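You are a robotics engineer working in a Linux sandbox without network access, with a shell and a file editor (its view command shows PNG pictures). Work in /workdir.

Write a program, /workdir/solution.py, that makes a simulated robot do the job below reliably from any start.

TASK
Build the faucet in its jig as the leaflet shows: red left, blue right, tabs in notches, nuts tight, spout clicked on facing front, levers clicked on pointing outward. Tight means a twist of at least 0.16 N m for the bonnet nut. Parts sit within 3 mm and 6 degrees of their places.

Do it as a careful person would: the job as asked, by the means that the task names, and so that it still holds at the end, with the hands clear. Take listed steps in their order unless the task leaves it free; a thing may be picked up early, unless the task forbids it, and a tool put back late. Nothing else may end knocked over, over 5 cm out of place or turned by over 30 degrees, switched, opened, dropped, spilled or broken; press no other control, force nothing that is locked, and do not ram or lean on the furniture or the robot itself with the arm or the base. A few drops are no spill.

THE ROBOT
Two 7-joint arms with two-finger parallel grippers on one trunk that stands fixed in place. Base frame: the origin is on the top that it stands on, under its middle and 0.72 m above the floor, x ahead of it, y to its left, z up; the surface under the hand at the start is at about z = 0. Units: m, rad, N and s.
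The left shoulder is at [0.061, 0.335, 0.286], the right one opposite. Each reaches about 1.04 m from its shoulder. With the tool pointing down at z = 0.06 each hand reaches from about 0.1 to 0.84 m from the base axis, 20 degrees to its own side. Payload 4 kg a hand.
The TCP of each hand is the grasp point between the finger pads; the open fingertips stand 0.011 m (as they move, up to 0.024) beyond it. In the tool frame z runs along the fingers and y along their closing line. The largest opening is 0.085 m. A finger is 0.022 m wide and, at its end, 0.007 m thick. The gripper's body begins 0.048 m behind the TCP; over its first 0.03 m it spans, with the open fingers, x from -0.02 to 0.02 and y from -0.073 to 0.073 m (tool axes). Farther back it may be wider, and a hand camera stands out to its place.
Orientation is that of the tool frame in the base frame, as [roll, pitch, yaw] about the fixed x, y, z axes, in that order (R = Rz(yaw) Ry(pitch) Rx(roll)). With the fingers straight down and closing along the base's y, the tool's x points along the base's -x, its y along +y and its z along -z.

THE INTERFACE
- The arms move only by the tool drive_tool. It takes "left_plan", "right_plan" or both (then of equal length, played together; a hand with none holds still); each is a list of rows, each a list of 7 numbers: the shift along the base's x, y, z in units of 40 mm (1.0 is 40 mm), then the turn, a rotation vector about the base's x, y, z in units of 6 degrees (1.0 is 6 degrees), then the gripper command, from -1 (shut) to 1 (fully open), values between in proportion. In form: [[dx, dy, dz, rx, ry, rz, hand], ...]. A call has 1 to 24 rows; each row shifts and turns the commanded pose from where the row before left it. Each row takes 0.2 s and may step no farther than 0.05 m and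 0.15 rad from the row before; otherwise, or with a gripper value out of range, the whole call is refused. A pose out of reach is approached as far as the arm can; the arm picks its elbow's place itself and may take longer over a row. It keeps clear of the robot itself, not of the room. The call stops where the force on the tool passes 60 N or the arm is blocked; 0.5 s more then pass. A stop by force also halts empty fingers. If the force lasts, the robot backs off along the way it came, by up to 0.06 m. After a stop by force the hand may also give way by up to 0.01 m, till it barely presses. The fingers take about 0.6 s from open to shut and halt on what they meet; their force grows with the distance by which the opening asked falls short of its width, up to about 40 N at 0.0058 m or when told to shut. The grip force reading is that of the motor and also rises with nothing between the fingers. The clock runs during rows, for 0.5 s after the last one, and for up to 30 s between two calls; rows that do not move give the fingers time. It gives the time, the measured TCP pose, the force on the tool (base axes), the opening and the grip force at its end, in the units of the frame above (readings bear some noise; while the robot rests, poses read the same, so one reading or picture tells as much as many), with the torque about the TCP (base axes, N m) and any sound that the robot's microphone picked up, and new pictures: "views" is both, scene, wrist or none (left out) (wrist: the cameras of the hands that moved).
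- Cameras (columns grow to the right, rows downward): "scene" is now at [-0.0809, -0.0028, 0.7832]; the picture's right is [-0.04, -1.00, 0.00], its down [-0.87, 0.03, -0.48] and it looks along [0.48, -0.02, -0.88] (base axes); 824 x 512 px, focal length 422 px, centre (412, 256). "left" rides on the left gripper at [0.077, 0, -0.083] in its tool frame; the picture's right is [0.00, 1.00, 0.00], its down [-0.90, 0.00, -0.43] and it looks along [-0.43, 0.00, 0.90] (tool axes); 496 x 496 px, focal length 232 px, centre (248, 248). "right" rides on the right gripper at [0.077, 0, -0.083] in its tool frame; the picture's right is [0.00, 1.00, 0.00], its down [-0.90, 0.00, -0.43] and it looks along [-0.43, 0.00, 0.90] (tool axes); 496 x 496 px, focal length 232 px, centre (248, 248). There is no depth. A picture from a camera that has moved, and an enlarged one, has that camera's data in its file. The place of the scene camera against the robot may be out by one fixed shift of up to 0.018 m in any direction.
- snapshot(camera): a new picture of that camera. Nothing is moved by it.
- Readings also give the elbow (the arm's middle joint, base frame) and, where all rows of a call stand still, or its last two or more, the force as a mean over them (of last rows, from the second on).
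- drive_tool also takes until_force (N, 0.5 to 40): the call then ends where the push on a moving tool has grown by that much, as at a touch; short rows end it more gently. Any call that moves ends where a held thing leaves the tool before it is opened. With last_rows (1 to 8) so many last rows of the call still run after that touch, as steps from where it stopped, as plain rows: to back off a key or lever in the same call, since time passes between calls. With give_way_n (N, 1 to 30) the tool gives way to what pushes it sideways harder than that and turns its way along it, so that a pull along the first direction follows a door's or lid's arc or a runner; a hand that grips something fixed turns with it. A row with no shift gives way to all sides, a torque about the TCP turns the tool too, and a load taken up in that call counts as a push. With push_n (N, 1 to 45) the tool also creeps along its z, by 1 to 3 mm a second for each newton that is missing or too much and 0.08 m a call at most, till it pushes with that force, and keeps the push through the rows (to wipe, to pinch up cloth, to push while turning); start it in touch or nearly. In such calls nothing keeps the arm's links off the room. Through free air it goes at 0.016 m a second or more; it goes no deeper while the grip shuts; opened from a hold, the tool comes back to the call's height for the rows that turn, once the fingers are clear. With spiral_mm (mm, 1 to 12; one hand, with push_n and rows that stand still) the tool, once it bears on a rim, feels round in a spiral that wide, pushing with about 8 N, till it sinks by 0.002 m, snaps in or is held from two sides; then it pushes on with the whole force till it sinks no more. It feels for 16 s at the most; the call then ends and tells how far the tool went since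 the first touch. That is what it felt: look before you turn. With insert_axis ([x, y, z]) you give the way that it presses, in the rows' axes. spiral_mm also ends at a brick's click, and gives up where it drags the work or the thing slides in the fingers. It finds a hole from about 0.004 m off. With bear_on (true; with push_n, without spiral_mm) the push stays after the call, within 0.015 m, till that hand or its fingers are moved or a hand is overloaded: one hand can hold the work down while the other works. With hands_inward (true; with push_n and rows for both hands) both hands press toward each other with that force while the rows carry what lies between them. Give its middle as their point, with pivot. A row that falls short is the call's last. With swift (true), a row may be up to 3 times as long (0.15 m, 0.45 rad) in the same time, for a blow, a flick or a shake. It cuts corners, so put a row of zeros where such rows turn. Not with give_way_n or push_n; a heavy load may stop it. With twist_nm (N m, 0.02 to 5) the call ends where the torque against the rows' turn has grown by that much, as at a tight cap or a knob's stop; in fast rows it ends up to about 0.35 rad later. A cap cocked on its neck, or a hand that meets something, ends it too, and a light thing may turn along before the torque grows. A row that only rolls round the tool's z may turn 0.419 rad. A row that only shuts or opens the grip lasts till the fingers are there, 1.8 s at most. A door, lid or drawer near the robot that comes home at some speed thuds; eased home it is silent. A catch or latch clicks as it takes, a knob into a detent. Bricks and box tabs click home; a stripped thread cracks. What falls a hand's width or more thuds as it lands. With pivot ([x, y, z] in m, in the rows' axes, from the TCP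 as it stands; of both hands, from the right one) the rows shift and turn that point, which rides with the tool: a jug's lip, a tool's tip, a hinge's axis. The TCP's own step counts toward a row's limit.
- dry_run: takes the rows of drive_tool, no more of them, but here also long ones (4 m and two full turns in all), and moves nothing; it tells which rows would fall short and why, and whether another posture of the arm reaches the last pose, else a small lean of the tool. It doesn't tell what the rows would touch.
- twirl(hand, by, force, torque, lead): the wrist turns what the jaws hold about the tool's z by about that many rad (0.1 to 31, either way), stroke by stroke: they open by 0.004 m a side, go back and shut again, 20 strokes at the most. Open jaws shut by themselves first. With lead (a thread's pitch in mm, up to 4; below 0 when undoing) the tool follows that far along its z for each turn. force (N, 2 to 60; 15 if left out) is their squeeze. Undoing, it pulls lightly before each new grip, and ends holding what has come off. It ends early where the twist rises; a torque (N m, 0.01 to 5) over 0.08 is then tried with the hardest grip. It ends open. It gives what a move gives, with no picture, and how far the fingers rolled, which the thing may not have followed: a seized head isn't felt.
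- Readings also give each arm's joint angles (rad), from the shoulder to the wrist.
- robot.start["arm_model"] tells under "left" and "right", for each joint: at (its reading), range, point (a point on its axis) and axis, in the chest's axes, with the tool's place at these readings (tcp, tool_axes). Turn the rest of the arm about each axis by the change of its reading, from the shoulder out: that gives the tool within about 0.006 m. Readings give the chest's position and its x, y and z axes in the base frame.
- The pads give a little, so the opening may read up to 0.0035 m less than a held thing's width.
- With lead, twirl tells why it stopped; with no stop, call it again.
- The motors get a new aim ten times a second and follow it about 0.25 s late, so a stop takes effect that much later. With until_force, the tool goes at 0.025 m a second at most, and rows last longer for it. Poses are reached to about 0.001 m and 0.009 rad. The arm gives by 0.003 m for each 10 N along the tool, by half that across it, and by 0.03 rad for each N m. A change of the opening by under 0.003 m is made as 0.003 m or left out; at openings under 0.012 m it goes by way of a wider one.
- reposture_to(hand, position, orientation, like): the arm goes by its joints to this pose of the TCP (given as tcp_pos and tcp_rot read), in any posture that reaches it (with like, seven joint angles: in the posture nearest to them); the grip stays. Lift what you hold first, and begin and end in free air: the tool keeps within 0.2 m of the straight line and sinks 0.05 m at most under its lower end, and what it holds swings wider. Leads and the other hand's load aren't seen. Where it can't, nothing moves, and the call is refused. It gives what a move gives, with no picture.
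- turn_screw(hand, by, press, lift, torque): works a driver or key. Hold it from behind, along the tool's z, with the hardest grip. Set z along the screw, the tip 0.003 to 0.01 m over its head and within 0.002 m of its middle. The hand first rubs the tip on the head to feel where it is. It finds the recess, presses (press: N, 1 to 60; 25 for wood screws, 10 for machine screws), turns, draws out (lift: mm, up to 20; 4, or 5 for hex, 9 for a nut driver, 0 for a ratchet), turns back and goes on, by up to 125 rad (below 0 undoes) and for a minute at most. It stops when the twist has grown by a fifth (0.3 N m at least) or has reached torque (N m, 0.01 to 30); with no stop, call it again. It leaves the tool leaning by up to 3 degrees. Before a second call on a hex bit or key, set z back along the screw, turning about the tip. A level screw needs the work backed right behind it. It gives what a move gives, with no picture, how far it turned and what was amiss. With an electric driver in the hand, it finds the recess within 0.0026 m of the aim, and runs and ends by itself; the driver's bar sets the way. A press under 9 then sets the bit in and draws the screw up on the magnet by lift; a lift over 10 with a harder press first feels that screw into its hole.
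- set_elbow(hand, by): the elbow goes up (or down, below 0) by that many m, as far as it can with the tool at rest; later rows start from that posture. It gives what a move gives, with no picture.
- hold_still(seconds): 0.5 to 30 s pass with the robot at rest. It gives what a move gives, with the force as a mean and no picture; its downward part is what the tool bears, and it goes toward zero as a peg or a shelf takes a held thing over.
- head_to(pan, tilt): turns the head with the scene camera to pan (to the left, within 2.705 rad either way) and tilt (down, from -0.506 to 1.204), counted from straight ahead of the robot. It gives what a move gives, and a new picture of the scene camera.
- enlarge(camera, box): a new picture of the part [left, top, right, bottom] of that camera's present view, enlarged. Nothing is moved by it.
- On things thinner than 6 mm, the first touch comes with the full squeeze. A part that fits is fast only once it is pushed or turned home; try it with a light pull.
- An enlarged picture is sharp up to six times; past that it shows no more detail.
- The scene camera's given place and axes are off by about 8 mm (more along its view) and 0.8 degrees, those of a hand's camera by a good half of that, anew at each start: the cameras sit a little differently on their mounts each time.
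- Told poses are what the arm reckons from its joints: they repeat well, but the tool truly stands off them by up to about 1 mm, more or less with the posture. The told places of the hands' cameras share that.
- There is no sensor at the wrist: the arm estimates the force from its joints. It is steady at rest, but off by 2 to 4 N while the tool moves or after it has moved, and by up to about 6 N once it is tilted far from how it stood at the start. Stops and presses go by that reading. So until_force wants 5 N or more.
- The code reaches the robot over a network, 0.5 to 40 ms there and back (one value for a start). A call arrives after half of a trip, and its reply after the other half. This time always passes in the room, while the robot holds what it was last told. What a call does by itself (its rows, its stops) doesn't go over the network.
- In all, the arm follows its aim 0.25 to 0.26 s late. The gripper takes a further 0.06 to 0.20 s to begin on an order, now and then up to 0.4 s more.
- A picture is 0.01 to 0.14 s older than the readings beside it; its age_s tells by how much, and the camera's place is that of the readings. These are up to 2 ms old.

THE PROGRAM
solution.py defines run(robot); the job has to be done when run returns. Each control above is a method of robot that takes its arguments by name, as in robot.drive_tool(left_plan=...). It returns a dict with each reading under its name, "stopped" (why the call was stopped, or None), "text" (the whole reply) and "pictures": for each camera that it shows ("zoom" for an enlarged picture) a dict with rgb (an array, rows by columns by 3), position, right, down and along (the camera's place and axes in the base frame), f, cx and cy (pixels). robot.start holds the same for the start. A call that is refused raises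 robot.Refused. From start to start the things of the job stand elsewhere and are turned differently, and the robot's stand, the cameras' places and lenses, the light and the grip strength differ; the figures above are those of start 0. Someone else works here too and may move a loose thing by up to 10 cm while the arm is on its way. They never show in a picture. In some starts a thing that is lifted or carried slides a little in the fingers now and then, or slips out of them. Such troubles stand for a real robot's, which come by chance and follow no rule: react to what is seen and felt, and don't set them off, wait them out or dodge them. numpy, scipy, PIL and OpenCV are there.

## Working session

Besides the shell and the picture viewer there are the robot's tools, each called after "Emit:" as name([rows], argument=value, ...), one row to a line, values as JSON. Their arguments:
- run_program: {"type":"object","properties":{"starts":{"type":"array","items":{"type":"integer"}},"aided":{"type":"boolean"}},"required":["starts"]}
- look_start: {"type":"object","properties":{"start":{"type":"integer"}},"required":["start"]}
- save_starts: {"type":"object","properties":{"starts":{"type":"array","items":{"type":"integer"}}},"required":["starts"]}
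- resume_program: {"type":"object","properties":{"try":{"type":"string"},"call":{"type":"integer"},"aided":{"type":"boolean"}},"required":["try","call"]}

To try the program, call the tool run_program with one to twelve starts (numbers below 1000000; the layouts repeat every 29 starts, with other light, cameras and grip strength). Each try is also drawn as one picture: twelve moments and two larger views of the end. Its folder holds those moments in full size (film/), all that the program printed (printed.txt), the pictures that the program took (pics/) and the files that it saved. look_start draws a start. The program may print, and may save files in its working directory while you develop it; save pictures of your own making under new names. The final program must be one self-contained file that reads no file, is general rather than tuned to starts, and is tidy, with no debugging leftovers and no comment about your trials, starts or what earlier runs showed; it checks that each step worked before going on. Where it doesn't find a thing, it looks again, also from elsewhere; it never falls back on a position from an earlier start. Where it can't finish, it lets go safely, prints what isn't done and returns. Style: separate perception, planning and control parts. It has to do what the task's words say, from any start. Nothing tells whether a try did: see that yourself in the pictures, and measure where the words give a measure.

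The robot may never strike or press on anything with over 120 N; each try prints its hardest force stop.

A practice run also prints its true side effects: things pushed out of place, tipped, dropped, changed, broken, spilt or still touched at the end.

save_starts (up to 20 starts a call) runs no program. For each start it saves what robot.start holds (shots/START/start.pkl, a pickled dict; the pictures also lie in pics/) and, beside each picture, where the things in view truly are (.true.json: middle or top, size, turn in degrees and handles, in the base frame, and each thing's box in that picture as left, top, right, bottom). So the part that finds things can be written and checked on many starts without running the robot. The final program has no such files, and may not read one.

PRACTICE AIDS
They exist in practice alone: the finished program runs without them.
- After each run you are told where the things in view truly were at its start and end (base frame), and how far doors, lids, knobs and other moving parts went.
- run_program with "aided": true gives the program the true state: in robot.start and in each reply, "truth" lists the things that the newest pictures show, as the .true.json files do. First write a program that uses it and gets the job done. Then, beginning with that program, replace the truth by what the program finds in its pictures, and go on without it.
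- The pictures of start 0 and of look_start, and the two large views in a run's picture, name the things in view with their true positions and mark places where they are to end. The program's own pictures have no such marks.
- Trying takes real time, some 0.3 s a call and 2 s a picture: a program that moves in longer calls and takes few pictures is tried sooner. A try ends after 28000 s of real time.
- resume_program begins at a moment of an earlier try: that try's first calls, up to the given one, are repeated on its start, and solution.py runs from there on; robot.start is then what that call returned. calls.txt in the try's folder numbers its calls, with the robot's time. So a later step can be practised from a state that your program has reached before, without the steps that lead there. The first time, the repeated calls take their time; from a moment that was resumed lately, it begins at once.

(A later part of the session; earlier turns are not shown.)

```bash
cd /workdir; cat src/c_perception.py | tail -n +331
```

```text
    if world.is_on_post(thing.pose):
        return True
    others, points = [other for other in others if other is not world.leaflet], thing.points
    gap = min(-world.sinking(thing), *(other.distance(points).min() for other in others))
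    return gap < 3 * leeway and not any(overlap(thing, other, leeway) for other in others)


def locate(world, kind, views, poses, radius, heights, others):
    """The best fit of a kind of part near the poses and among the other things, as (quality, part)."""
    if not views or not poses:
        return 0.0, None
    pixel = max(0.6, kind.shape.radius / 50)
    heights, depth = (heights, 3) if len(views) > 1 else ([0], 0.5)
    evidence = [Evidence(view, apply(poses[0], kind.shape.middle), pixel) for view in views]
    found = search(kind.shape, poses, evidence, grid(radius, max(1.5 * pixel, radius / 12), heights),
                   others if radius < 5 else (), lambda thing: world.sinking(thing, -radius - 2) - 4.2)
    best = 0.0, None
    for thing in itertools.islice((t for t in found[:10] if could_lie(world, t, others, 3.5)), 3):
        part = Part(kind, thing.pose)
        share = fit(part, views, [3, 3, depth, 6, 6, 10], others, start=2.5 * pixel)
        sinking = world.sinking(part, -6)
        if sinking > 2.5:
            back = views[0].eye + views[-1].eye - 2 * part.middle
            part.pose = shift(*back * (sinking - 0.5) / back[2]) @ part.pose
            share = fit(part, views, [2, 2, 0.2, 3, 3, 5], others, start=1.5)
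        if kind.reversible and lean(part.pose) > 90:
            part.pose = part.pose @ shift(z=kind.shape.high[2]) @ turn(x=180)
        if lean(part.pose) < 10:
            upright = Part(kind, placed(levelled(part.pose), 0))
            upright.pose[:3, 3] = part.middle - upright.middle
            upright_share = fit(upright, views, [2, 2, depth, 0.05, 0.05, 5], others, start=1.0)
            if upright_share > 0.93 * share:
                part, share = upright, upright_share
        share *= np.sqrt(likeness(part, evidence, np.zeros((1, 3)), others)[1][0])
        if share > best[0] and could_lie(world, part, others, 2):
            best = share, part
    return best


def unexplained(view, world, things, on_jig=True):
    """A mask of the pixels that show none of the things, nor the board's rim.

    With on_jig, only the outline of the jig and of the body's deck is left out.
    """
    mask = np.ones(view.rgb.shape[:2], np.uint8)
    for thing in [*things, view.hand]:
        for (solid, _), cloud in zip(thing.shape.pieces, thing.shape.clouds):
            if on_jig and thing in (world.fixtures, world.body) and solid.stretch >= SEAT_X:
                continue
            cloud = apply(thing.pose, cloud).reshape(solid.grid.shape)
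            bends = [cloud[:, k:k + 5] for k in range(0, cloud.shape[1] - 1, 4)]
            for piece in bends if solid.half else [cloud]:
                piece = piece[(piece - view.eye) @ view.pose[:3, 2] > 45]
                if len(piece) > 2:
                    cv2.fillConvexPoly(mask, cv2.convexHull(view.project(piece).astype(np.int32)), 0)
    for thing in (world.board, world.fixtures, world.body):
        edges = thing.shape.edges[thing.shape.creases]
        ends = apply(thing.pose, edges[:, None, :3] + edges[:, None, 3:6] * [[-0.5], [0.5]])
        cv2.polylines(mask, view.project(ends[view.covers(ends).any(1)]).astype(np.int32), False, 0, 2)
    return cv2.erode(mask, np.ones((5, 5), np.uint8))


def nudged(thing, angles):
    """The thing's pose, turned about its middle by these angles round each of the axes."""
    return [shift(*thing.middle) @ turn(*vector) @ shift(*-thing.middle) @ thing.pose
            for vector in itertools.product(angles, repeat=3)]


def sift(world, kind, views, place, others):
    """Like locate, for a part near a place that may lie or lean in any attitude; from coarse to fine."""
    shape, size = kind.shape, kind.shape.radius
    families = [(tilt, around(round(16 * np.sin(np.radians(tilt)))), kind.spins) for tilt in range(11, 180, 22)]
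    poses = [world.resting(shape, attitude, place) for attitude in attitudes(*families)]
    moves = grid(6 + 0.7 * size, size / 14, np.arange(0, 65, size / 7))
    weights = [0.4 + 0.6 * unexplained(view, world, others) for view in views]
    for step, count, pixel in ((10, 40, size / 22), (5, 10, size / 35)):
        evidence = [Evidence(view, place, pixel, weight) for view, weight in zip(views, weights)]
        found = (thing for thing in search(shape, poses, evidence, moves)
                 if could_lie(world, thing, others, 0.8 * step))
        poses = [pose for thing in itertools.islice(found, count) for pose in nudged(thing, (-step, 0, step))]
        moves = grid(size / 7, size / 24, np.linspace(-size, size, 5) / 7)
    return locate(world, kind, views, poses, 8, np.arange(-12, 13, 4), others)


def measure(world, part, views):
    """Fit a loose part in close views, in ever less common attitudes; tell whether it is there."""
    kind, others = part.kind, world.things(but=part)
    share, best, heights = 0.0, part, np.arange(-12, 13, 2.4)

    def tries():
        for turns, radius in ((kind.rests, 9), (kind.rests + kind.tumbles, 20)):
            poses = [placed(pose, part.middle - pose[:3, :3] @ kind.shape.middle) for pose in turns]
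            yield locate(world, kind, views, [part.pose, *poses], radius, heights, others)
        yield locate(world, kind, views, nudged(best, range(-24, 25, 12)), 9, heights, others)
        if share < 0.45:
            yield sift(world, kind, views, best.middle, others)

    for seen in tries():
        share, best = seen if seen[0] > share + 0.01 else (share, best)
        if share > 0.55:
            break
    if share > 1.1 * LEAST_QUALITY:
        part.pose = best.pose
    return share > 1.1 * LEAST_QUALITY


def find_board(world, views, radius, yaws, pixel):
    """Search for the board with its jig round its present pose; tell how well it matches."""
    kit = joined(world.board, world.fixtures, world.body)
    evidence = [Evidence(view, kit.middle, pixel) for view in views]
    kit = search(kit.shape, [kit.pose @ turn(z=yaw) for yaw in yaws], evidence, grid(radius, 1.5 * pixel))[0]
    fit(kit, views, [10, 10, 0.01, 0.01, 0.01, 3], start=2 * pixel)
    world.put_board(kit.pose)
    return likeness(kit, evidence, np.zeros((1, 3)))[1][0]


def balance_colours(world, views):
    """Set the lens's gains so that the mat is grey."""
    spots = apply(world.board.pose, grid(340, 15) + [0, 0, MAT_TOP])
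    spots = spots[world.floor(spots) > 0]
    colours = 1.0 + np.concatenate([sample(view.rgb, view.project(spots)[None])[0][view.covers(spots)]
                                    for view in views])
    views[0].lens.gains = (1 / np.median(colours / colours.mean(1, keepdims=True), axis=0)).astype(np.float32)


def calibrate(world, close_views, wide_views):
    """Fit the camera's offset on its mount together with the body, then the board; tell how well."""
    lens, body = close_views[0].lens, world.body
    rows, moves = [], []
    for view in close_views:
        found = search(body.shape, [body.pose], [Evidence(view, body.middle, 0.8)], grid(24, 1.2))[0]
        ray = body.middle - view.eye
        rows.append(np.c_[np.eye(2), -np.c_[np.eye(2), -ray[:2] / ray[2]] @ view.pose[:3, :3]])
        moves.append((found.middle - body.middle)[:2])
    rows, moves = np.concatenate(rows), np.concatenate(moves)
    errors = np.linalg.solve(rows.T @ rows + 0.02 * np.eye(5), rows.T @ moves)
    body.pose, lens.offset = shift(*errors[:2]) @ body.pose, lens.offset @ shift(*errors[2:])
    for start in (3, 1):
        share = fit(body, close_views + wide_views, [3, 3, 0.3, 0.05, 0.05, 2], start=start, lens=lens)
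    world.put_board(levelled(placed(body.pose, body.pose[:3, 3] * [1, 1, 0])) @ inverse(JIG), with_body=False)
    board = joined(world.board, world.fixtures)
    fit(board, wide_views, [2, 2, 0.01, 0.01, 0.01, 1.5], [body], start=4)
    world.put_board(board.pose, with_body=False)
    return share


def align_lens(world, view, seeming):
    """Fit a camera's offset on its mount to the measured board, which seemed to have another pose."""
    view.lens.offset = inverse(view.told) @ world.board.pose @ inverse(seeming) @ view.told
    for start in (6, 3):
        fit(joined(world.board, world.fixtures, world.body), [view], [0.01] * 6, start=start, lens=view.lens)


def leads(world, colour, views, masks, count, level=28):
    """The places on the table at which the views show most of a colour that no known thing accounts for.

    Steel mirrors what is round it, so for steel any edge counts, but for long ones like the table's.
    """
    square = np.array([[0, 0], [0, 1], [1, 0], [1, 1]])
    corners = np.concatenate([view.on_level(square * view.rgb.shape[1::-1], level) for view in views])
    low, high = np.clip([corners.min(0), corners.max(0)], [-200, -550, 0], [950, 550, 0])
    cells = np.dstack([*np.meshgrid(np.arange(low[0], high[0], 1.5), np.arange(low[1], high[1], 1.5))])
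    cells = np.dstack([cells, np.full(cells.shape[:2], level)])
    cells[world.is_over_jig(cells), 2] = DECK_TOP + 4
    total, seen = np.zeros(cells.shape[:2], np.float32), np.full(cells.shape[:2], 0.3, np.float32)
    for view, mask in zip(views, masks):
        if colour == STEEL:
            signs = ramp(np.sqrt(view.gradients[..., 0] + view.gradients[..., 2]), 0.03, 0.09)
        else:
            signs = view.materials()[colour]
        total += sample(signs * mask, view.project(cells))
        seen += view.covers(cells)
    strength = cv2.GaussianBlur(total / seen, (0, 0), 7 if colour == STEEL else 4)
    strength -= np.maximum(*[cv2.morphologyEx(strength, cv2.MORPH_OPEN, np.ones(line))
                             for line in ((1, 111), (111, 1))])
    strength *= (np.abs(apply(inverse(world.board.pose), cells)[..., :2] - [0, -110]) < [405, 270]).all(-1)
    places = []
    while len(places) < count and strength.max() > 0.03:
        place = cells.reshape(-1, 3)[strength.argmax()]
        strength[np.linalg.norm(cells - place, axis=2) < 26] = 0
        places.append(place)
    return places


def best_pair(views, point):
    """Of the views that show a point, the two that show it best and from different sides."""
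    def badness(view):
        hidden = view.hand.hides(point[None], view.eye)[0]
        return np.linalg.norm(view.eye - point) / 300 + (not view.covers(point, 35)) + 2 * hidden

    def sameness(view):
        return ramp(angle_between(view.eye - point, views[0].eye - point), 20, 0)

    views = sorted([view for view in views if view.covers(point)], key=badness)
    return views[:1] + sorted(views[1:], key=lambda view: badness(view) + sameness(view))[:1]


def still_there(world, views, part):
    """Whether wide views show a part where it was last seen, as far as they can tell."""
    pair = best_pair(views, part.middle)
    share, _ = locate(world, part.kind, pair, [part.pose], 2, [0], world.things(but=part))
    return not pair or share > 0.8 * LEAST_QUALITY


def spot_parts(world, views, wanted, fallen=False, leaning=False):
    """Find the wanted kinds of part in wide views; give those found.

    The board's holders are looked at first. With `fallen`, the parts may lie on any side,
    with their colour hidden, and on the jig too; with `leaning` as well, in any attitude at all.
    """
    wanted, found = list(wanted), []

    def is_new(part):
        phantoms = [phantom for phantom in world.phantoms if phantom.kind is part.kind]
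        return not any(overlap(part, other) for other in found + phantoms)

    def accept(candidates):
        for share, part in sorted(candidates, key=lambda item: -item[0]):
            if share > LEAST_QUALITY and part.kind in wanted and is_new(part):
                found.append(part)
                wanted.remove(part.kind)

    def in_holder(kind, holder):
        pose = world.board.pose @ holder
        pair = best_pair(views, apply(pose, kind.shape.middle))
        share, part = locate(world, kind, pair, [pose], 2, [0], world.things())
        return (share, part) if part and np.linalg.norm(part.pose[:3, 3] - pose[:3, 3]) < 4 else (0, None)

    def at_lead(kind, place):
        if leaning:
            return sift(world, kind, best_pair(views, place), place, world.things() + found)
        poses = [world.resting(kind.shape, pose, place) for pose in kind.rests + kind.tumbles * fallen]
        on_jig = fallen and world.fixtures.distance(np.r_[place[:2], 28][None])[0] < 15
        return locate(world, kind, best_pair(views, place), poses, 6 + 0.6 * kind.shape.radius,
                      np.arange(-12, 65 if on_jig else 13, 4), world.things() + found)

    accept([in_holder(kind, holder) for kind in dict.fromkeys(wanted) for holder in kind.holders])
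    for colours in [(RED, BLUE, BRASS, WHITE)] + [(STEEL,)] * (1 if leaning else 2):
        masks = [unexplained(view, world, world.things() + found, fallen) for view in views if wanted]
        candidates = []
        for colour in colours:
            sought = [kind for kind in wanted if kind.colour == colour or fallen and colour == STEEL]
            count = len(sought) + 1 + (colour == STEEL) + fallen
            places = leads(world, colour, views, masks, count) if sought else []
            candidates += [at_lead(kind, place) for place in places for kind in dict.fromkeys(sought)]
        accept(candidates)
    return found


def refit_body(world, views, but=None):
    """Fit the body with what is fast on it, as it can shift a little in the jig."""
    fast = [part for part in world.mounted if part.fast and part is not but]
    faucet, others = joined(world.body, *fast), {*world.loose, *world.mounted, but} - {*fast, None}
    share = fit(faucet, views, [1, 1, 0.1, 0.02, 0.02, 0.7], others, start=1.5, landmark=True)
    world.put_body(faucet.pose)
    return share


def slid_things(part, views, width):
    """The part as it may have slid, swung or spun between the pads, best match first."""
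    pinch, found = views[0].hand.pose @ shift(z=fingertip(width) - 8), []
    evidence = [Evidence(view, part.middle, max(0.4, part.shape.radius / 90)) for view in views]
    pad = apply(pinch, list(itertools.product((-8, 0, 8), [width / 2 - 1], range(-26, 8, 3))))
    steps = np.array(list(itertools.product(np.arange(-3, 3.1, 0.75), [0], np.arange(-6, 6.1, 0.75))))
    changes = [(swing, 0) for swing in np.arange(-45.5, 46, 3.5)] + [(0, spin) for spin in range(-18, 19, 4)]
    slides = (0, -12, 12, -24, 24) if len(views) > 1 else (0, 10)
    for (swing, spin), slide in itertools.product(changes, slides):
        swung = pinch @ turn(y=swing) @ shift(z=slide)
        thing = Thing(part.shape, swung @ inverse(pinch) @ part.pose @ turn(z=spin))
        if thing.distance(pad).min() < 5:
            moves = steps @ swung[:3, :3].T
            scores = likeness(thing, evidence, moves)[0] * (1 - abs(slide) / 300 - abs(swing) / 400)
            found.append((scores.max(), Thing(part.shape, shift(*moves[scores.argmax()]) @ thing.pose)))
    return [thing for _, thing in sorted(found, key=lambda item: -item[0])]


def fit_in_hand(part, views, width):
    """Fit a held part; tell how well it shows. Only edges count, as the hand's shadow changes the colours."""
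    tool, others = views[0].hand.pose, slid_things(part, views, width)[:4]
    share = fit(part, views, [0.7, 0.3, 1.2, 1.0, 2.5, 1.5], start=1.2, axes=tool)
    for slid in others:
        slid_share = fit(slid, views, [1.5, 0.3, 3, 1.0, 4, 3], start=1.2, axes=tool) - 0.06
        if slid_share > share:
            part.pose, share = slid.pose, slid_share
    return share
```

```bash
cd /workdir; head -320 src/d_planning.py
```

```text
# ======================================================================================
# Planning: the leaflet's steps, grasps, viewpoints and routes.
# ======================================================================================

DOWN = np.diag([-1.0, 1.0, -1.0, 1.0])      # the tool with its fingers straight down
BACK_OFF = 45.0                             # the hand comes in from this far along its own axis
LIFT = 30.0                                 # and takes a part straight up by this much
STRIDE = 8.0                                # a push is planned in steps of this length


@dataclass(eq=False)
class Place:
    """Where a part belongs on the body. Heights count from where it is home."""
    name: str
    kind: Kind
    home: np.ndarray       # its pose in the body's frame
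    entry: float           # above this height it is free of what it goes on
    engaged: float         # below this height it has found its way
    period: float = 0      # it may be turned by multiples of this; at will, if 0
    finish: str = ''       # 'press' home, press till it goes 'click', or 'screw' tight
    push: float = 0        # the force with which the fingers that hold it may push it on, N

    def poses(self, world):
        spins = around(round(360 / self.period)) if self.period else around(24)
        return [world.body.pose @ self.home @ turn(z=spin) for spin in spins]

    def error(self, world, pose):
        """How far a pose is off: sideways, in height, leaning, and turned."""
        local = inverse(world.body.pose @ self.home) @ pose
        centre = apply(local, self.kind.shape.middle * UP) - self.kind.shape.middle * UP
        turned = wrap(heading(levelled(local)[:3, 0]), self.period) if self.period else 0.0
        return np.hypot(*centre[:2]), centre[2], lean(local), turned

    def nearest(self, world, pose):
        """The home pose that is least turned from a pose."""
        home = world.body.pose @ self.home
        spin = heading(levelled(inverse(home) @ pose)[:3, 0])
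        return home @ turn(z=spin - self.error(world, pose)[3])

    def holds(self, world, pose):
        sideways, height, leaning, _ = self.error(world, pose)
        return sideways < 6 and -4 < height < self.engaged + 1.5 and leaning < 12

    def is_met(self, world, pose):
        sideways, height, leaning, turned = self.error(world, pose)
        highest = 1.5 if self.finish == 'press' else 2.4
        return sideways < 3 and -3.5 < height < highest and leaning < 6 and abs(turned) < 5


def leaflet_places(kinds):
    """The places in the order of the leaflet's steps."""
    def one(name, kind, home, **details):
        return [Place(name, kinds[kind], home, **details)]

    def pair(kind, height, spins=(0, 0), **details):
        sides = ('left', 'red', -SEAT_X), ('right', 'blue', SEAT_X)
        return [Place(f'{side} {kind.split()[-1]}', kinds[kind.format(colour)],
                      shift(x, 0, height) @ turn(z=spin), **details)
                for (side, colour, x), spin in zip(sides, spins)]

    return (pair('{} cartridge', DECK_TOP, (90, 90), entry=26, engaged=21, period=180,
                 finish='press', push=50)
            + pair('ring', 90, entry=34, engaged=8)
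            + pair('nut', 81, entry=43, engaged=8.5, finish='screw')
            + one('collar', 'collar', shift(0, 0, DECK_TOP), entry=40, engaged=5)
            + pair('bell', DECK_TOP, entry=60, engaged=4)
            + one('lift rod', 'rod', shift(0, GUIDE_Y, DECK_TOP), entry=24, engaged=6)
            + one('spout', 'spout', shift(0, 0, 86) @ turn(z=-90), entry=18, engaged=7, period=360,
                  finish='click', push=50)
            + pair('{} lever', 112.5, (180, 0), entry=12, engaged=5, period=360, finish='click'))


def to_state(pose, near):
    """A tool pose as position, swing of its axis from straight down, and twist near a value."""
    swing = unit(np.cross(-UP, pose[:3, 2])) * angle_between(pose[:3, 2], -UP)
    twist = heading((turn(*-swing) @ pose @ DOWN)[:3, 0])
    return np.r_[pose[:3, 3], swing[:2], near + wrap(twist - near)]


def to_pose(state):
    return shift(*state[:3]) @ turn(*state[3:5]) @ turn(z=state[5]) @ DOWN


class Reach:
    """Which tool poses an arm takes with ease."""
    NEAREST = 248          # the least span from shoulder to wrist
    MOST_ROLL, MOST_BEND = 173, 114

    def __init__(self, start, hand):
        model = start['arm_model'][hand]
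        joints = np.array(model['point']) * 1000
        self.side = 1 if hand == 'left' else -1
        self.shoulder = joints[1] @ start['chest axes'] + np.array(start['chest position']) * 1000
        self.upper, self.lower = np.linalg.norm(joints[[3, 5]] - joints[[1, 3]], axis=1)
        self.wrist = np.linalg.norm(np.array(model['tcp']) * 1000 - joints[5])

    def arm_line(self, pose):
        return pose[:3, 3] - self.wrist * pose[:3, 2] - self.shoulder

    def state(self, pose, last_joint=0.0):
        """The state of a pose, on the branch of twist that goes with that angle of the last joint."""
        return to_state(pose, heading(self.arm_line(pose)) + self.side * (180 - last_joint))

    def roll(self, state):
        """About how far the last joint is from its middle."""
        return state[5] - heading(self.arm_line(to_pose(state))) - self.side * 180

    def swivel(self, pose, elbow):
        """How far the elbow has swung outward from its highest place."""
        outward = self.side * unit(np.cross(UP, self.arm_line(pose)))
        upward = self.side * np.cross(unit(self.arm_line(pose)), outward)
        return heading(np.array([upward, outward]) @ (elbow - self.shoulder))

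    def forearm(self, pose):
        """Its direction, with the elbow at its highest."""
        line = self.arm_line(pose)
        span = np.linalg.norm(line)
        along = min((span ** 2 + self.upper ** 2 - self.lower ** 2) / (2 * span), self.upper)
        upward = unit(UP - line * line[2] / span ** 2)
        return unit(line * (1 - along / span) - np.sqrt(self.upper ** 2 - along ** 2) * upward)

    def bend(self, pose):
        return angle_between(self.forearm(pose), pose[:3, 2])

    def strain(self, pose):
        """A cost that grows toward the arm's limits and toward a straight wrist; infinite beyond them."""
        line = self.arm_line(pose)
        span = np.linalg.norm(line)
        slack = self.upper + self.lower - 6 - span
        behind = pose[0, 3] < (-100 if self.side * pose[1, 3] > 30 else 50)
        if slack < 0 or span < self.NEAREST or pose[2, 2] > -0.4 or behind:
            return np.inf
        forearm, roll = self.forearm(pose), abs(self.roll(self.state(pose)))
        bend = angle_between(forearm, pose[:3, 2])
        droop = heading(np.array([forearm, np.cross(unit(np.cross(UP, line)), forearm)]) @ pose[:3, 2])
        if bend > self.MOST_BEND or droop < -5 or roll > self.MOST_ROLL:
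            return np.inf
        return (2 * ramp(slack, 30, 0) + 2 * ramp(bend, 100, self.MOST_BEND) + 3 * ramp(droop, 30, 0)
                + 2 * ramp(roll, 125, 160) + 4 * ramp(roll, 155, self.MOST_ROLL) + roll / 400)


@functools.cache
def hand_points(opening):
    """Points on the hand, and the extra room that each wants: none at the fingertips."""
    points = gripper_shape(opening).points
    return points, 6 * ramp(-points[:, 2], 10, 130)


class Obstacles:
    """What the hand and its load must miss, with a box round each solid for a quick first test."""
    AMPLE = 8.0            # more room than this is not measured

    def __init__(self, world, things):
        self.world, self.solids, clouds = world, [], []
        for thing in things:
            back = inverse(thing.pose)
            self.solids += [(solid, inward @ back)
                            for (solid, _), inward in zip(thing.shape.pieces, thing.shape.inverses)]
            clouds += [apply(thing.pose, cloud) for cloud in thing.shape.clouds]
        self.low = np.array([cloud.min(0) for cloud in clouds]) - 1.5 * self.AMPLE
        self.high = np.array([cloud.max(0) for cloud in clouds]) + 1.5 * self.AMPLE

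    def room(self, points, margins=None):
        """The points' least distance from the things, and from the floor."""
        order = np.argsort(points[:, 2])
        points, margins = points[order], np.zeros(len(points)) if margins is None else margins[order]
        counts = np.searchsorted(points[:, 2], self.high[:, 2])
        low, high = np.minimum.accumulate(points)[counts - 1], np.maximum.accumulate(points)[counts - 1]
        gap = self.AMPLE
        for index in np.flatnonzero((counts > 0) & (low < self.high).all(1) & (high > self.low).all(1)):
            (solid, back), count = self.solids[index], counts[index]
            gap = min(gap, np.min(solid.distance(apply(back, points[:count])) - margins[:count]))
        count = np.searchsorted(points[:, 2], points[0, 2] + MAT_TOP + self.AMPLE)
        return gap, np.min(points[:count, 2] - self.world.floor(points[:count], 2.5) - margins[:count])

    def hand_room(self, tool, opening):
        points, margins = hand_points(round(opening))
        return self.room(apply(tool, points), margins)


@dataclass(eq=False)
class Grasp:
    shape: Shape
    pose: np.ndarray       # of the tool, in the part's frame
    width: float
    cost: float

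    def openings(self):
        """The openings with which the fingers get round the part, widest first, and the room left."""
        def room(opening, back):
            hand = apply(self.pose @ shift(z=-back), hand_points(round(opening))[0])
            return self.shape.distance(hand, 8.0).min()

        if room(self.width + 2, 0) < -1.5:
            return []
        found = [(opening, room(opening, 8)) for opening in np.clip(np.add(self.width, [14, 9, 6]), 14, 85)]
        return [(opening, gap) for opening, gap in found if gap > 0.5]


def access(obstacles, reach, tool, grasp):
    """The cost of the hand's coming to, gripping and leaving a part, and the opening for it.

    What lies just under the fingers counts as floor, and may be nearer than what is beside them.
    """
    strain = reach.strain(tool) + reach.strain(tool @ shift(z=-BACK_OFF)) / 2
    if strain == np.inf or not grasp.openings:
        return np.inf, None
    floor = min(obstacles.hand_room(tool, grasp.width))
    if floor < 0.2:
        return np.inf, None
    shut = min(obstacles.hand_room(shift(z=rise) @ tool, grasp.width)[0] for rise in (4, LIFT))
    best, chosen = 0.8, None
    for opening, own in grasp.openings:
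        gap = min(shut, own + 1.5)
        for back, credit in ((0, 4), (4, 1), (20, 1), (BACK_OFF, 1)):
            if gap > best:
                gap = min(gap, credit * obstacles.hand_room(tool @ shift(z=-back), opening)[0])
        if gap > best:
            best, chosen = gap, opening
    if chosen is None:
        return np.inf, None
    tilt = angle_between(tool[:3, 2], -UP)
    return strain + tilt / 40 + 0.35 * max(5 - best, 0) ** 2 + 1.5 * max(2 - floor, 0), chosen


def waist_grasps(part, waist, pitches, offsets=(0,)):
    """The grasps across a waist, with the hand at these angles to its axis and the pads so far off centre."""
    frame, square, extra = np.eye(4), 0, 0
    if waist.crosswise is not None:
        frame, square, extra = waist.crosswise, 90, 2 + waist.low / 14
    level = heading((part.pose @ frame)[2, :3]) if lean(part.pose @ frame) > 8 else 0.0
    spins = waist.spins or {level + spin: 0 for spin in around(24)}
    anchor = min(waist.tip + 10, (max(waist.tip, waist.low) + waist.high) / 2)
    axis = apply(frame, np.outer(np.linspace(waist.low, waist.high, 30), UP))
    wanted = min(waist.high - max(waist.tip, waist.low), 16)
    pitches = {sign * pitch for pitch in pitches for sign in (1, -1)} - {-180}
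    for pitch, spin, offset in itertools.product(pitches, spins, offsets):
        pose = frame @ shift(z=anchor) @ turn(z=spin) @ turn(y=pitch) @ DOWN @ shift(offset)
        on_pad = apply(inverse(pose), axis)
        for less in (0, 1.3, 2.8, 4.1, 5.8, 8, 10.5) if (part.pose @ pose)[2, 2] < -0.4 else ():
            depth = anchor - waist.tip - less
            between_pads = (np.abs(on_pad[:, 0]) < 10.5) & (on_pad[:, 2] < depth - 0.3)
            covered = between_pads.mean() * (waist.high - waist.low)
            if covered > 0.45 * wanted:
                cost = extra + spins[spin] + abs(abs(pitch) - square) / 25 + 4 * max(1 - covered / wanted, 0)
                tool = pose @ shift(z=depth - fingertip(waist.width))
                yield Grasp(part.shape, tool, waist.width, cost + 0.12 * less + 0.5 * abs(offset))


def end_grasps(part):
    """The grasps by the two ends of a part that lies."""
    length, level = part.shape.high[2], heading(part.pose[2, :3])
    for sign, roll, depth in itertools.product((1, -1), range(-30, 31, 10), (6, 3.5)):
        pose = shift(z=length / 2) @ turn(z=level + roll) @ turn(y=90) @ turn(z=90 * sign) @ DOWN
        cost = 6 + abs(roll) / 20 - depth / 3
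        yield Grasp(part.shape, pose @ shift(z=depth - fingertip(length)), length, cost)


def grasps(part, pitch_limit=None):
    """All the ways to take a part; with a limit, only those that suit for mounting it."""
    kind, pitches = part.kind, (0, 10, 20, 30, 40, 50, 60, 75, 90, 105, 120, 135, 150, 180)
    if pitch_limit is not None:
        pitches = [pitch for pitch in pitches if pitch <= pitch_limit]
        return [grasp for waist in kind.waists if waist.mounts for grasp in waist_grasps(part, waist, pitches)]
    found = [grasp for waist in kind.waists for grasp in waist_grasps(part, waist, pitches, (0, 4, -4))]
    return found + list(end_grasps(part) if 70 < lean(part.pose) < 110 and part.shape.high[2] < 80 else ())


@dataclass
class Transfer:
    grasp: Grasp
    opening: float         # of the fingers on the way in
    goal: np.ndarray       # where the part goes
    release: float         # the opening with which it is let go
    cost: float


def plan_transfer(world, reach, part, options, goals_for, allowed=lambda transfer: True):
    """A cheap way to take a part with one of the grasps and to put it at one of that grasp's goals.

    goals_for(grasp) lists them as (cost, pose). The search is best first, with a guess for the
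    costs that have not been worked out yet.
    """
    obstacles, guess, known = Obstacles(world, world.things(but=part)), 0.7, {}

    def access_at(pose, grasp):
        tool = pose @ grasp.pose
        key = (*np.round(tool[:3], 2).flat, grasp.width, len(grasp.openings))
        if key not in known:
            known[key] = access(obstacles, reach, tool, grasp)
        return known[key]

    def stages(grasp):
        """Give ever better estimates of a grasp's cost, and then its transfer."""
        yield grasp.cost + reach.strain(part.pose @ grasp.pose) + 2 * guess, None
        taking, opening = access_at(part.pose, grasp)
        taking += grasp.cost
        yield taking + guess, None
        best = Transfer(grasp, opening, None, 0, np.inf)
        goals = [(cost + reach.strain(goal @ grasp.pose), cost, goal) for cost, goal in goals_for(grasp)]
        for least, cost, goal in sorted(goals, key=lambda item: item[0]):
            if taking + least + guess >= best.cost:
                break
            yield taking + least + guess, None
            leaving, release = access_at(shift(z=2 - min(part.kind.waists[0].tip, 0)) @ goal, grasp)
            if taking + cost + leaving < best.cost:
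                best = Transfer(grasp, opening, goal, release, taking + cost + leaving)
        yield best.cost, best

    queue = sorted((grasp.cost + 2 * guess, k, stages(grasp), None) for k, grasp in enumerate(options))
    refusals = 0
    while queue and queue[0][0] < np.inf and refusals < 20:
        _, index, estimates, transfer = heapq.heappop(queue)
        if transfer is None:
            cost, transfer = next(estimates)
            heapq.heappush(queue, (cost, index, estimates, transfer))
        elif allowed(transfer):
```

```bash
cd /workdir; tail -n +321 src/d_planning.py
```

```text
            return transfer
        else:
            refusals += 1
    return None


def free_spots(world, reach, part, count=3):
    """Places on the mat or the table near it with most room round them."""
    rows = -215, -60, -20, 20, 60
    spots = apply(world.board.pose, [(x, y, 0) for x in range(-240, 241, 30) for y in rows])
    others = [thing.points for thing in world.things(but=part) if thing is not world.leaflet]
    others = np.concatenate(others)[:, :2]
    costs = [-min(np.linalg.norm(others - spot[:2], axis=1).min(), 90)
             + abs(np.linalg.norm(spot[:2] - reach.shoulder[:2]) - 430) / 6 for spot in spots]
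    chosen = []
    for spot in spots[np.argsort(costs)]:
        if len(chosen) < count and all(np.linalg.norm(spot - other) > 80 for other in chosen):
            chosen.append(spot)
    return chosen


def letting_go(world, grasp, attitude, leeway, spots):
    """Goals from which a held part settles in an attitude, at spots given as (cost, place, spin).

    To spare the hand a steep tilt, the part may be askew by the leeway and a little off the floor.
    """
    axis = (attitude @ grasp.pose)[:3, 2]
    askew = np.clip(angle_between(axis, -UP) - 48, 0, leeway)
    pose = placed(turn(*unit(np.cross(axis, -UP)) * askew) @ attitude, 0)
    pose[:3, 3] = -np.r_[apply(pose, grasp.shape.middle)[:2], apply(pose, grasp.shape.points)[:, 2].min()]
    hand = apply(pose @ grasp.pose, hand_points(round(grasp.width + 6))[0])
    drop = np.clip(-hand[:, 2].min(), 0, leeway / 4)
    return [(cost + askew / 8 + drop / 2, shift(*place[:2], world.floor(place) + drop) @ turn(z=spin) @ pose)
            for cost, place, spin in spots]


def plan_mounting(world, reach, part, place, allowed=lambda transfer: True):
    """Put a part on its place; if need be, one that clicks on faces aside at first."""
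    spins = {0: 0, 45: 9, -45: 9, 90: 10, -90: 10} if place.finish == 'click' else {0: 0}
    goals = [(cost, pose @ turn(z=spin)) for pose in place.poses(world) for spin, cost in spins.items()]
    return plan_transfer(world, reach, part, grasps(part, part.kind.pitch), lambda grasp: goals, allowed)


def plan_onward(world, reach, part, place, grasp):
    """The mounting of a part that is already held, as it sits between the fingers now."""
    obstacles, transfers = Obstacles(world, world.things(but=part)), []
    for goal in place.poses(world):
        cost, release = access(obstacles, reach, shift(z=2) @ goal @ grasp.pose, grasp)
        transfers += [Transfer(grasp, 0, goal, release, cost)] if cost < np.inf else []
    return min(transfers, key=lambda transfer: transfer.cost, default=None)


def plan_standing(world, reach, part, allowed=lambda transfer: True):
    """Stand a part upright in a free spot."""
    places, leeway = free_spots(world, reach, part), part.kind.steadiness
    spots = [(rank, place, spin) for rank, place in enumerate(places) for spin in around(12)]
    options = [grasp for grasp in grasps(part) if angle_between(grasp.pose[:3, 2], -UP) < 62 + leeway]
    return plan_transfer(world, reach, part, options,
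                         lambda grasp: letting_go(world, grasp, np.eye(4), leeway, spots), allowed)


def plan_laying(world, reach, part, then, allowed=lambda transfer: True):
    """Lay a part down in a free spot, so that then() has a plan for it from there."""
    if 70 < lean(part.pose) < 110:
        lying = [placed(part.pose, 0)]
    else:
        lying = [pose for pose in part.kind.tumbles if 80 < lean(pose) < 100]
        lying = list({round(heading(pose[2, :3])): pose for pose in lying}.values())
    first, places, spots = part.pose, free_spots(world, reach, part, 2), [[] for _ in lying]
    for attitude, ranked in zip(lying, spots):
        for (rank, place), spin in itertools.product(enumerate(places), around(8)):
            part.pose = world.resting(part.shape, turn(z=spin) @ attitude, place)
            onward = then()
            ranked += [(rank + onward.cost, place, spin)] if onward else []
    part.pose = first

    def goals_for(grasp):
        return [goal for attitude, ranked in zip(lying, spots)
                for goal in letting_go(world, grasp, attitude, 30, ranked)]

    return plan_transfer(world, reach, part, grasps(part), goals_for, allowed)


def plan_step(world, reach, part, place, allowed=lambda transfer: True):
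    """The next move toward a part's place, and whether that move mounts it."""
    can_stand = part.kind.steadiness > 0
    direct = plan_mounting(world, reach, part, place, allowed)
    if direct and (direct.cost < 9 or not can_stand or part.staged):
        return direct, True
    standing = plan_standing(world, reach, part, allowed) if can_stand else None
    if direct and (not standing or direct.cost < standing.cost + 3):
        return direct, True
    if standing and (standing.cost < 16 or part.staged):
        return standing, False
    then = (functools.partial(plan_standing, world, reach, part) if can_stand
            else functools.partial(plan_mounting, world, reach, part, place))
    laying = plan_laying(world, reach, part, then, allowed)
    return (laying if laying and (not standing or laying.cost < standing.cost + 8) else standing), False


def plan_touch(world, reach, part):
    """A pose in which the shut fingers bear on the top of a part's axis."""
    on_axis = part.shape.points[np.hypot(*part.shape.points[:, :2].T) < 3]
    top = apply(part.pose, on_axis[:, 2].max() * UP)
    tools = [to_pose([*top + fingertip(0) * UP, 0, 0, twist]) for twist in around(24)]
    obstacles = Obstacles(world, world.things(but=part))
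    costs = [reach.strain(tool) - obstacles.hand_room(shift(z=-4) @ tool, 0)[0] for tool in tools]
    return tools[int(np.argmin(costs))]


def push_gains(world, obstacles, part, way):
    """The room that a part gains by each stride that it can be pushed one way, on the same level."""
    crowd = np.concatenate([thing.points for thing in world.things(but=part)]) - part.points[:, 2].min() * UP
    crowd = crowd[(crowd[:, 2] > 3) & (np.linalg.norm((crowd - part.middle)[:, :2], axis=1) < 250)]
    moves, outline, rooms = np.outer(np.arange(0, 130, STRIDE), way), KDTree(part.points[:, :2]), []
    levels = world.floor(part.middle + moves, -15) + world.is_over_jig(part.middle + moves)
    gaps = [obstacles.room(part.points + move + 2 * UP)[0] for move in moves]
    for move, level, gap in zip(moves, levels, gaps):
        if level != levels[0] or gap < min(gaps[0], 0.5) - 0.7:
            break
        rooms.append(min(np.min(outline.query((crowd - move)[:, :2])[0] - crowd[:, 2] / 2), 15))
    return np.subtract(rooms[1:], rooms[0]) - 0.2 * np.arange(len(rooms) - 1)


def push_starts(world, part, way):
    """Costs and poses of the shut hand with its fingertips low behind a part."""
    swings = [(0, 0), *[turn(z=heading(way) + angle)[:2, 0] * tilt for tilt in (12, 24) for angle in around(8)]]
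    foot = np.r_[part.middle[:2], max(part.points[:, 2].min(), world.floor(part.middle)) + 1.5]
    for swing, twist, aside in itertools.product(swings, around(12), (0, 6, -6)):
        tips = to_pose([*foot + aside * np.cross(UP, way), *swing, heading(way) + twist])
        hand = apply(tips, hand_points(0)[0] - fingertip(0) * UP)
        move = (foot[2] - hand[:, 2].min()) * UP
        while part.distance(hand + move, 3.0).min() < 2:
            move -= 3 * way
        if move[:2].any():
            cost = np.hypot(*swing) / 8 + abs(wrap(twist, 90)) / 8 + abs(aside) / 2
            yield cost, shift(*move) @ tips @ shift(z=-fingertip(0))


def plan_push(world, reach, part):
    """A pose of the shut hand, and a stroke from there that pushes a part to where it has more room."""
    obstacles, best, chosen = Obstacles(world, world.things(but=part)), -5, None

    def is_free(tool):
        return reach.strain(tool) < 6 and all(
            min(obstacles.hand_room(tool @ shift(z=-back), 0)) > 0.8 for back in (0, 20, BACK_OFF))

    ways = [turn(z=angle)[:3, 0] for angle in heading(world.board.pose[:3, 0]) + around(24)]
    ways = [(way, push_gains(world, obstacles, part, way)) for way in ways]
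    for way, gains in sorted(ways, key=lambda item: -max(item[1], default=-np.inf)):
        for cost, tool in push_starts(world, part, way) if np.any(gains > best) else ():
            for stride, gain in enumerate(gains if gains.max() - cost > best and is_free(tool) else ()):
                stroke = way * (STRIDE * (stride + 1) + 3)
                if not is_free(shift(*stroke) @ tool):
                    break
                if gain - cost > best:
                    best, chosen = gain - cost, (tool, stroke)
    return chosen


def plan_sweep(world, reach, now, round_):
    """Tool poses, aims and radii for pictures of the board and round it; each round stands elsewhere."""
    board, stops = world.board.pose, []
    forward, sideways, radius = ((0, 0, 225), (-110, 25, 260), (60, -25, 260))[round_ % 3]
    for x, aim in ((-230, -255), (-140, -195), (-45, -70), (45, 70), (140, 195), (230, 255)):
        tool = board @ shift(x + sideways, forward - 55, 310) @ turn(z=90) @ DOWN
        while reach.strain(tool) > 4 and tool[2, 3] > 150:
            tool[:3, 3] += 8 * unit(np.r_[reach.shoulder[0] + 300, reach.shoulder[1] / 2, 100] - tool[:3, 3])
        stops.append((tool, apply(board, [aim, forward - 75, 0]), radius))
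    return sorted(stops, key=lambda stop: stop[1][0], reverse=bool(now[0, 3] > board[0, 3]))


def plan_calibration(world):
    """Tool poses, aims and radii for pictures of the body from all sides."""
    body = world.body.pose
    return [(body @ shift(z=height) @ turn(z=twist) @ DOWN, apply(body, 85 * UP), 80)
            for twist, height in ((90, 260), (170, 200), (260, 200), (10, 200))]


def plan_views(world, reach, mount, thing, now, radius):
    """Tool poses from which the hand's camera sees a thing from different sides."""
    target, others = thing.middle, world.things(but=thing)
    obstacles = Obstacles(world, [*others, thing])
    facing = apply(thing.pose, thing.shape.points[::max(len(thing.shape.points) // 40, 1)])
    height = max(facing[:, 2].max() + 75, 185)
    tools = np.array([placed(turn(z=twist) @ DOWN, [*target[:2], height] + move)
                      for twist in around(12) for move in grid(240, 48, (0, 60, 120))])
    cameras = tools @ mount
    rays = target - cameras[:, :3, 3]
    local = np.einsum('nij,ni->nj', cameras[:, :3, :3], rays)
    usable = (np.abs(local[:, :2]) + 0.8 * radius < 1.05 * local[:, 2:]).all(1)
    tools, cameras, rays = tools[usable], cameras[usable], rays[usable]
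    fixed = (np.linalg.norm(rays, axis=1) / 120 + np.abs(angle_between(rays, -UP) - 20) / 15
             + 2 * ramp(tools[:, 0, 3], 200, 50))
    chosen, taken = [], []
    for _ in range(2):
        costs = (fixed + np.linalg.norm(tools[:, :3, 3] - now[:3, 3], axis=1) / 400
                 + angle_between(tools[:, :3, 0], now[:3, 0]) / 120)
        for ray in taken:
            costs = costs + 6 * ramp(angle_between(rays, ray), 36, 8)
        best = np.inf, None
        for index in np.argsort(costs):
            if costs[index] > best[0] - 0.3:
                break
            cost = costs[index] + reach.strain(tools[index])
            if cost < best[0] and min(obstacles.hand_room(tools[index], 85)) >= Obstacles.AMPLE:
                hidden = np.any([other.hides(facing, cameras[index, :3, 3])
                                 for other in [*others, Thing(gripper_shape(85), tools[index])]], axis=0)
                best = min(best, (cost + 6 * hidden.mean(), index))
        if best[1] is not None:
            now = tools[best[1]]
            chosen.append(now)
            taken.append(rays[best[1]])
    return chosen


def between(first, second, step, angle):
    """States evenly spaced from one to the other, the first left out."""
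    change = second - first
    count = max(np.linalg.norm(change[:3]) / step, np.linalg.norm(change[3:]) / angle, 1)
    return np.linspace(first, second, int(np.ceil(count)) + 1)[1:]


def scattered_states(reach, *ends):
    """States within reach, strewn round the ends of a route and over the room before the shoulder."""
    random, states = np.random.default_rng(0), []
    for end in ends:
        spreads = np.repeat([0.4, 1.0], 30)[:, None] * [80, 80, 40, 0, 0, 30]
        untilts = random.uniform(0, 1, (60, 1)) * end * [0, 0, 0, 1, 1, 0]
        states += list(end + [0, 0, 30, 0, 0, 0] + random.normal(0, spreads) - untilts)
    for x, y, z, roll in random.uniform([0, 0, 150, -150], [450, 260, 320, 150], (60, 4)):
        state = np.array([x, reach.side * y, z, 0, 0, 0])
        states.append(state + np.r_[np.zeros(5), roll - reach.roll(state)])
    return [state for state in states if reach.strain(to_pose(state)) < np.inf]


def shortest_way(states, is_free):
    """Corners from the first state to the second by way of the others. Legs are tested as they come up."""
    lengths = np.linalg.norm(np.array(states)[:, None] - states, axis=2) + 20
    tested = set()
    while True:
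        following, way = dijkstra(lengths, indices=1, return_predecessors=True)[1], [0]
        if following[0] < 0:
            return None
        while way[-1] != 1:
            way.append(following[way[-1]])
        for first, second in itertools.pairwise(way):
            if (first, second) not in tested and not is_free([states[first], states[second]]):
                lengths[first, second] = lengths[second, first] = np.inf
                break
            tested.add((first, second))
        else:
            return [states[index] for index in way]


def plan_route(world, reach, start, goal, opening, part=None, in_hand=None, reserve=0):
    """Corners of a free way from one state to another: up, across and down, or else by a detour.

    On the way the wrist keeps so many degrees in reserve.
    """
    obstacles = Obstacles(world, world.things(but=part))

    def clearance(state):
        tool = to_pose(state)
        load = obstacles.room(apply(tool @ in_hand, part.shape.points)) if part else ()
        return min(*obstacles.hand_room(tool, opening), *load)

    def raised(state, height):
        state = np.r_[state[:2], max(state[2], height), state[3:]]
        while np.linalg.norm(reach.arm_line(to_pose(state))) > reach.upper + reach.lower - 4:
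            state[:2] -= 4 * unit(reach.arm_line(to_pose(state))[:2])
        return state

    def is_free(corners, wanted):
        for first, second in itertools.pairwise(corners):
            for state in between(first, second, 12, 7):
                least = min(wanted, *(gap - 1 + np.linalg.norm((state - end) * [1, 1, 0.1, 1, 1, 1]) / 12
                                      for gap, end in ends))
                if (clearance(state) < least or abs(reach.roll(state)) > most_roll
                        or reach.bend(to_pose(state)) > most_bend
                        or np.linalg.norm(reach.arm_line(to_pose(state))) < reach.NEAREST - 3):
                    return False
        return True

    def ways(wanted):
        heights = max(start[2], goal[2], 130) + np.arange(0, 240, 30)
        for height in heights:
            yield [start, raised(start, height), raised(goal, height), goal]
        stations = [raised(end, end[2] + lift) for end in (start, goal) for lift in (30, 70, 120)]
        stations += [state for state in scattered_states(reach, start, goal) if clearance(state) >= wanted]
        yield shortest_way([start, goal, *stations], lambda leg: is_free(leg, wanted))

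    ends = [(clearance(state), state) for state in (start, goal)]
    most_roll = max(reach.MOST_ROLL - reserve, *(abs(reach.roll(state)) + 1 for state in (start, goal)))
    most_bend = max(reach.MOST_BEND - reserve, *(reach.bend(to_pose(state)) for state in (start, goal))) + 2
    if np.linalg.norm(goal - start) < 25 and is_free([start, goal], 4):
        return [goal]
    for wanted in (7.5, 3):
        for corners in ways(wanted):
            if corners and is_free(corners, wanted):
                return [to for from_, to in itertools.pairwise(corners) if np.linalg.norm(to - from_) > 0.5]
    return None
```

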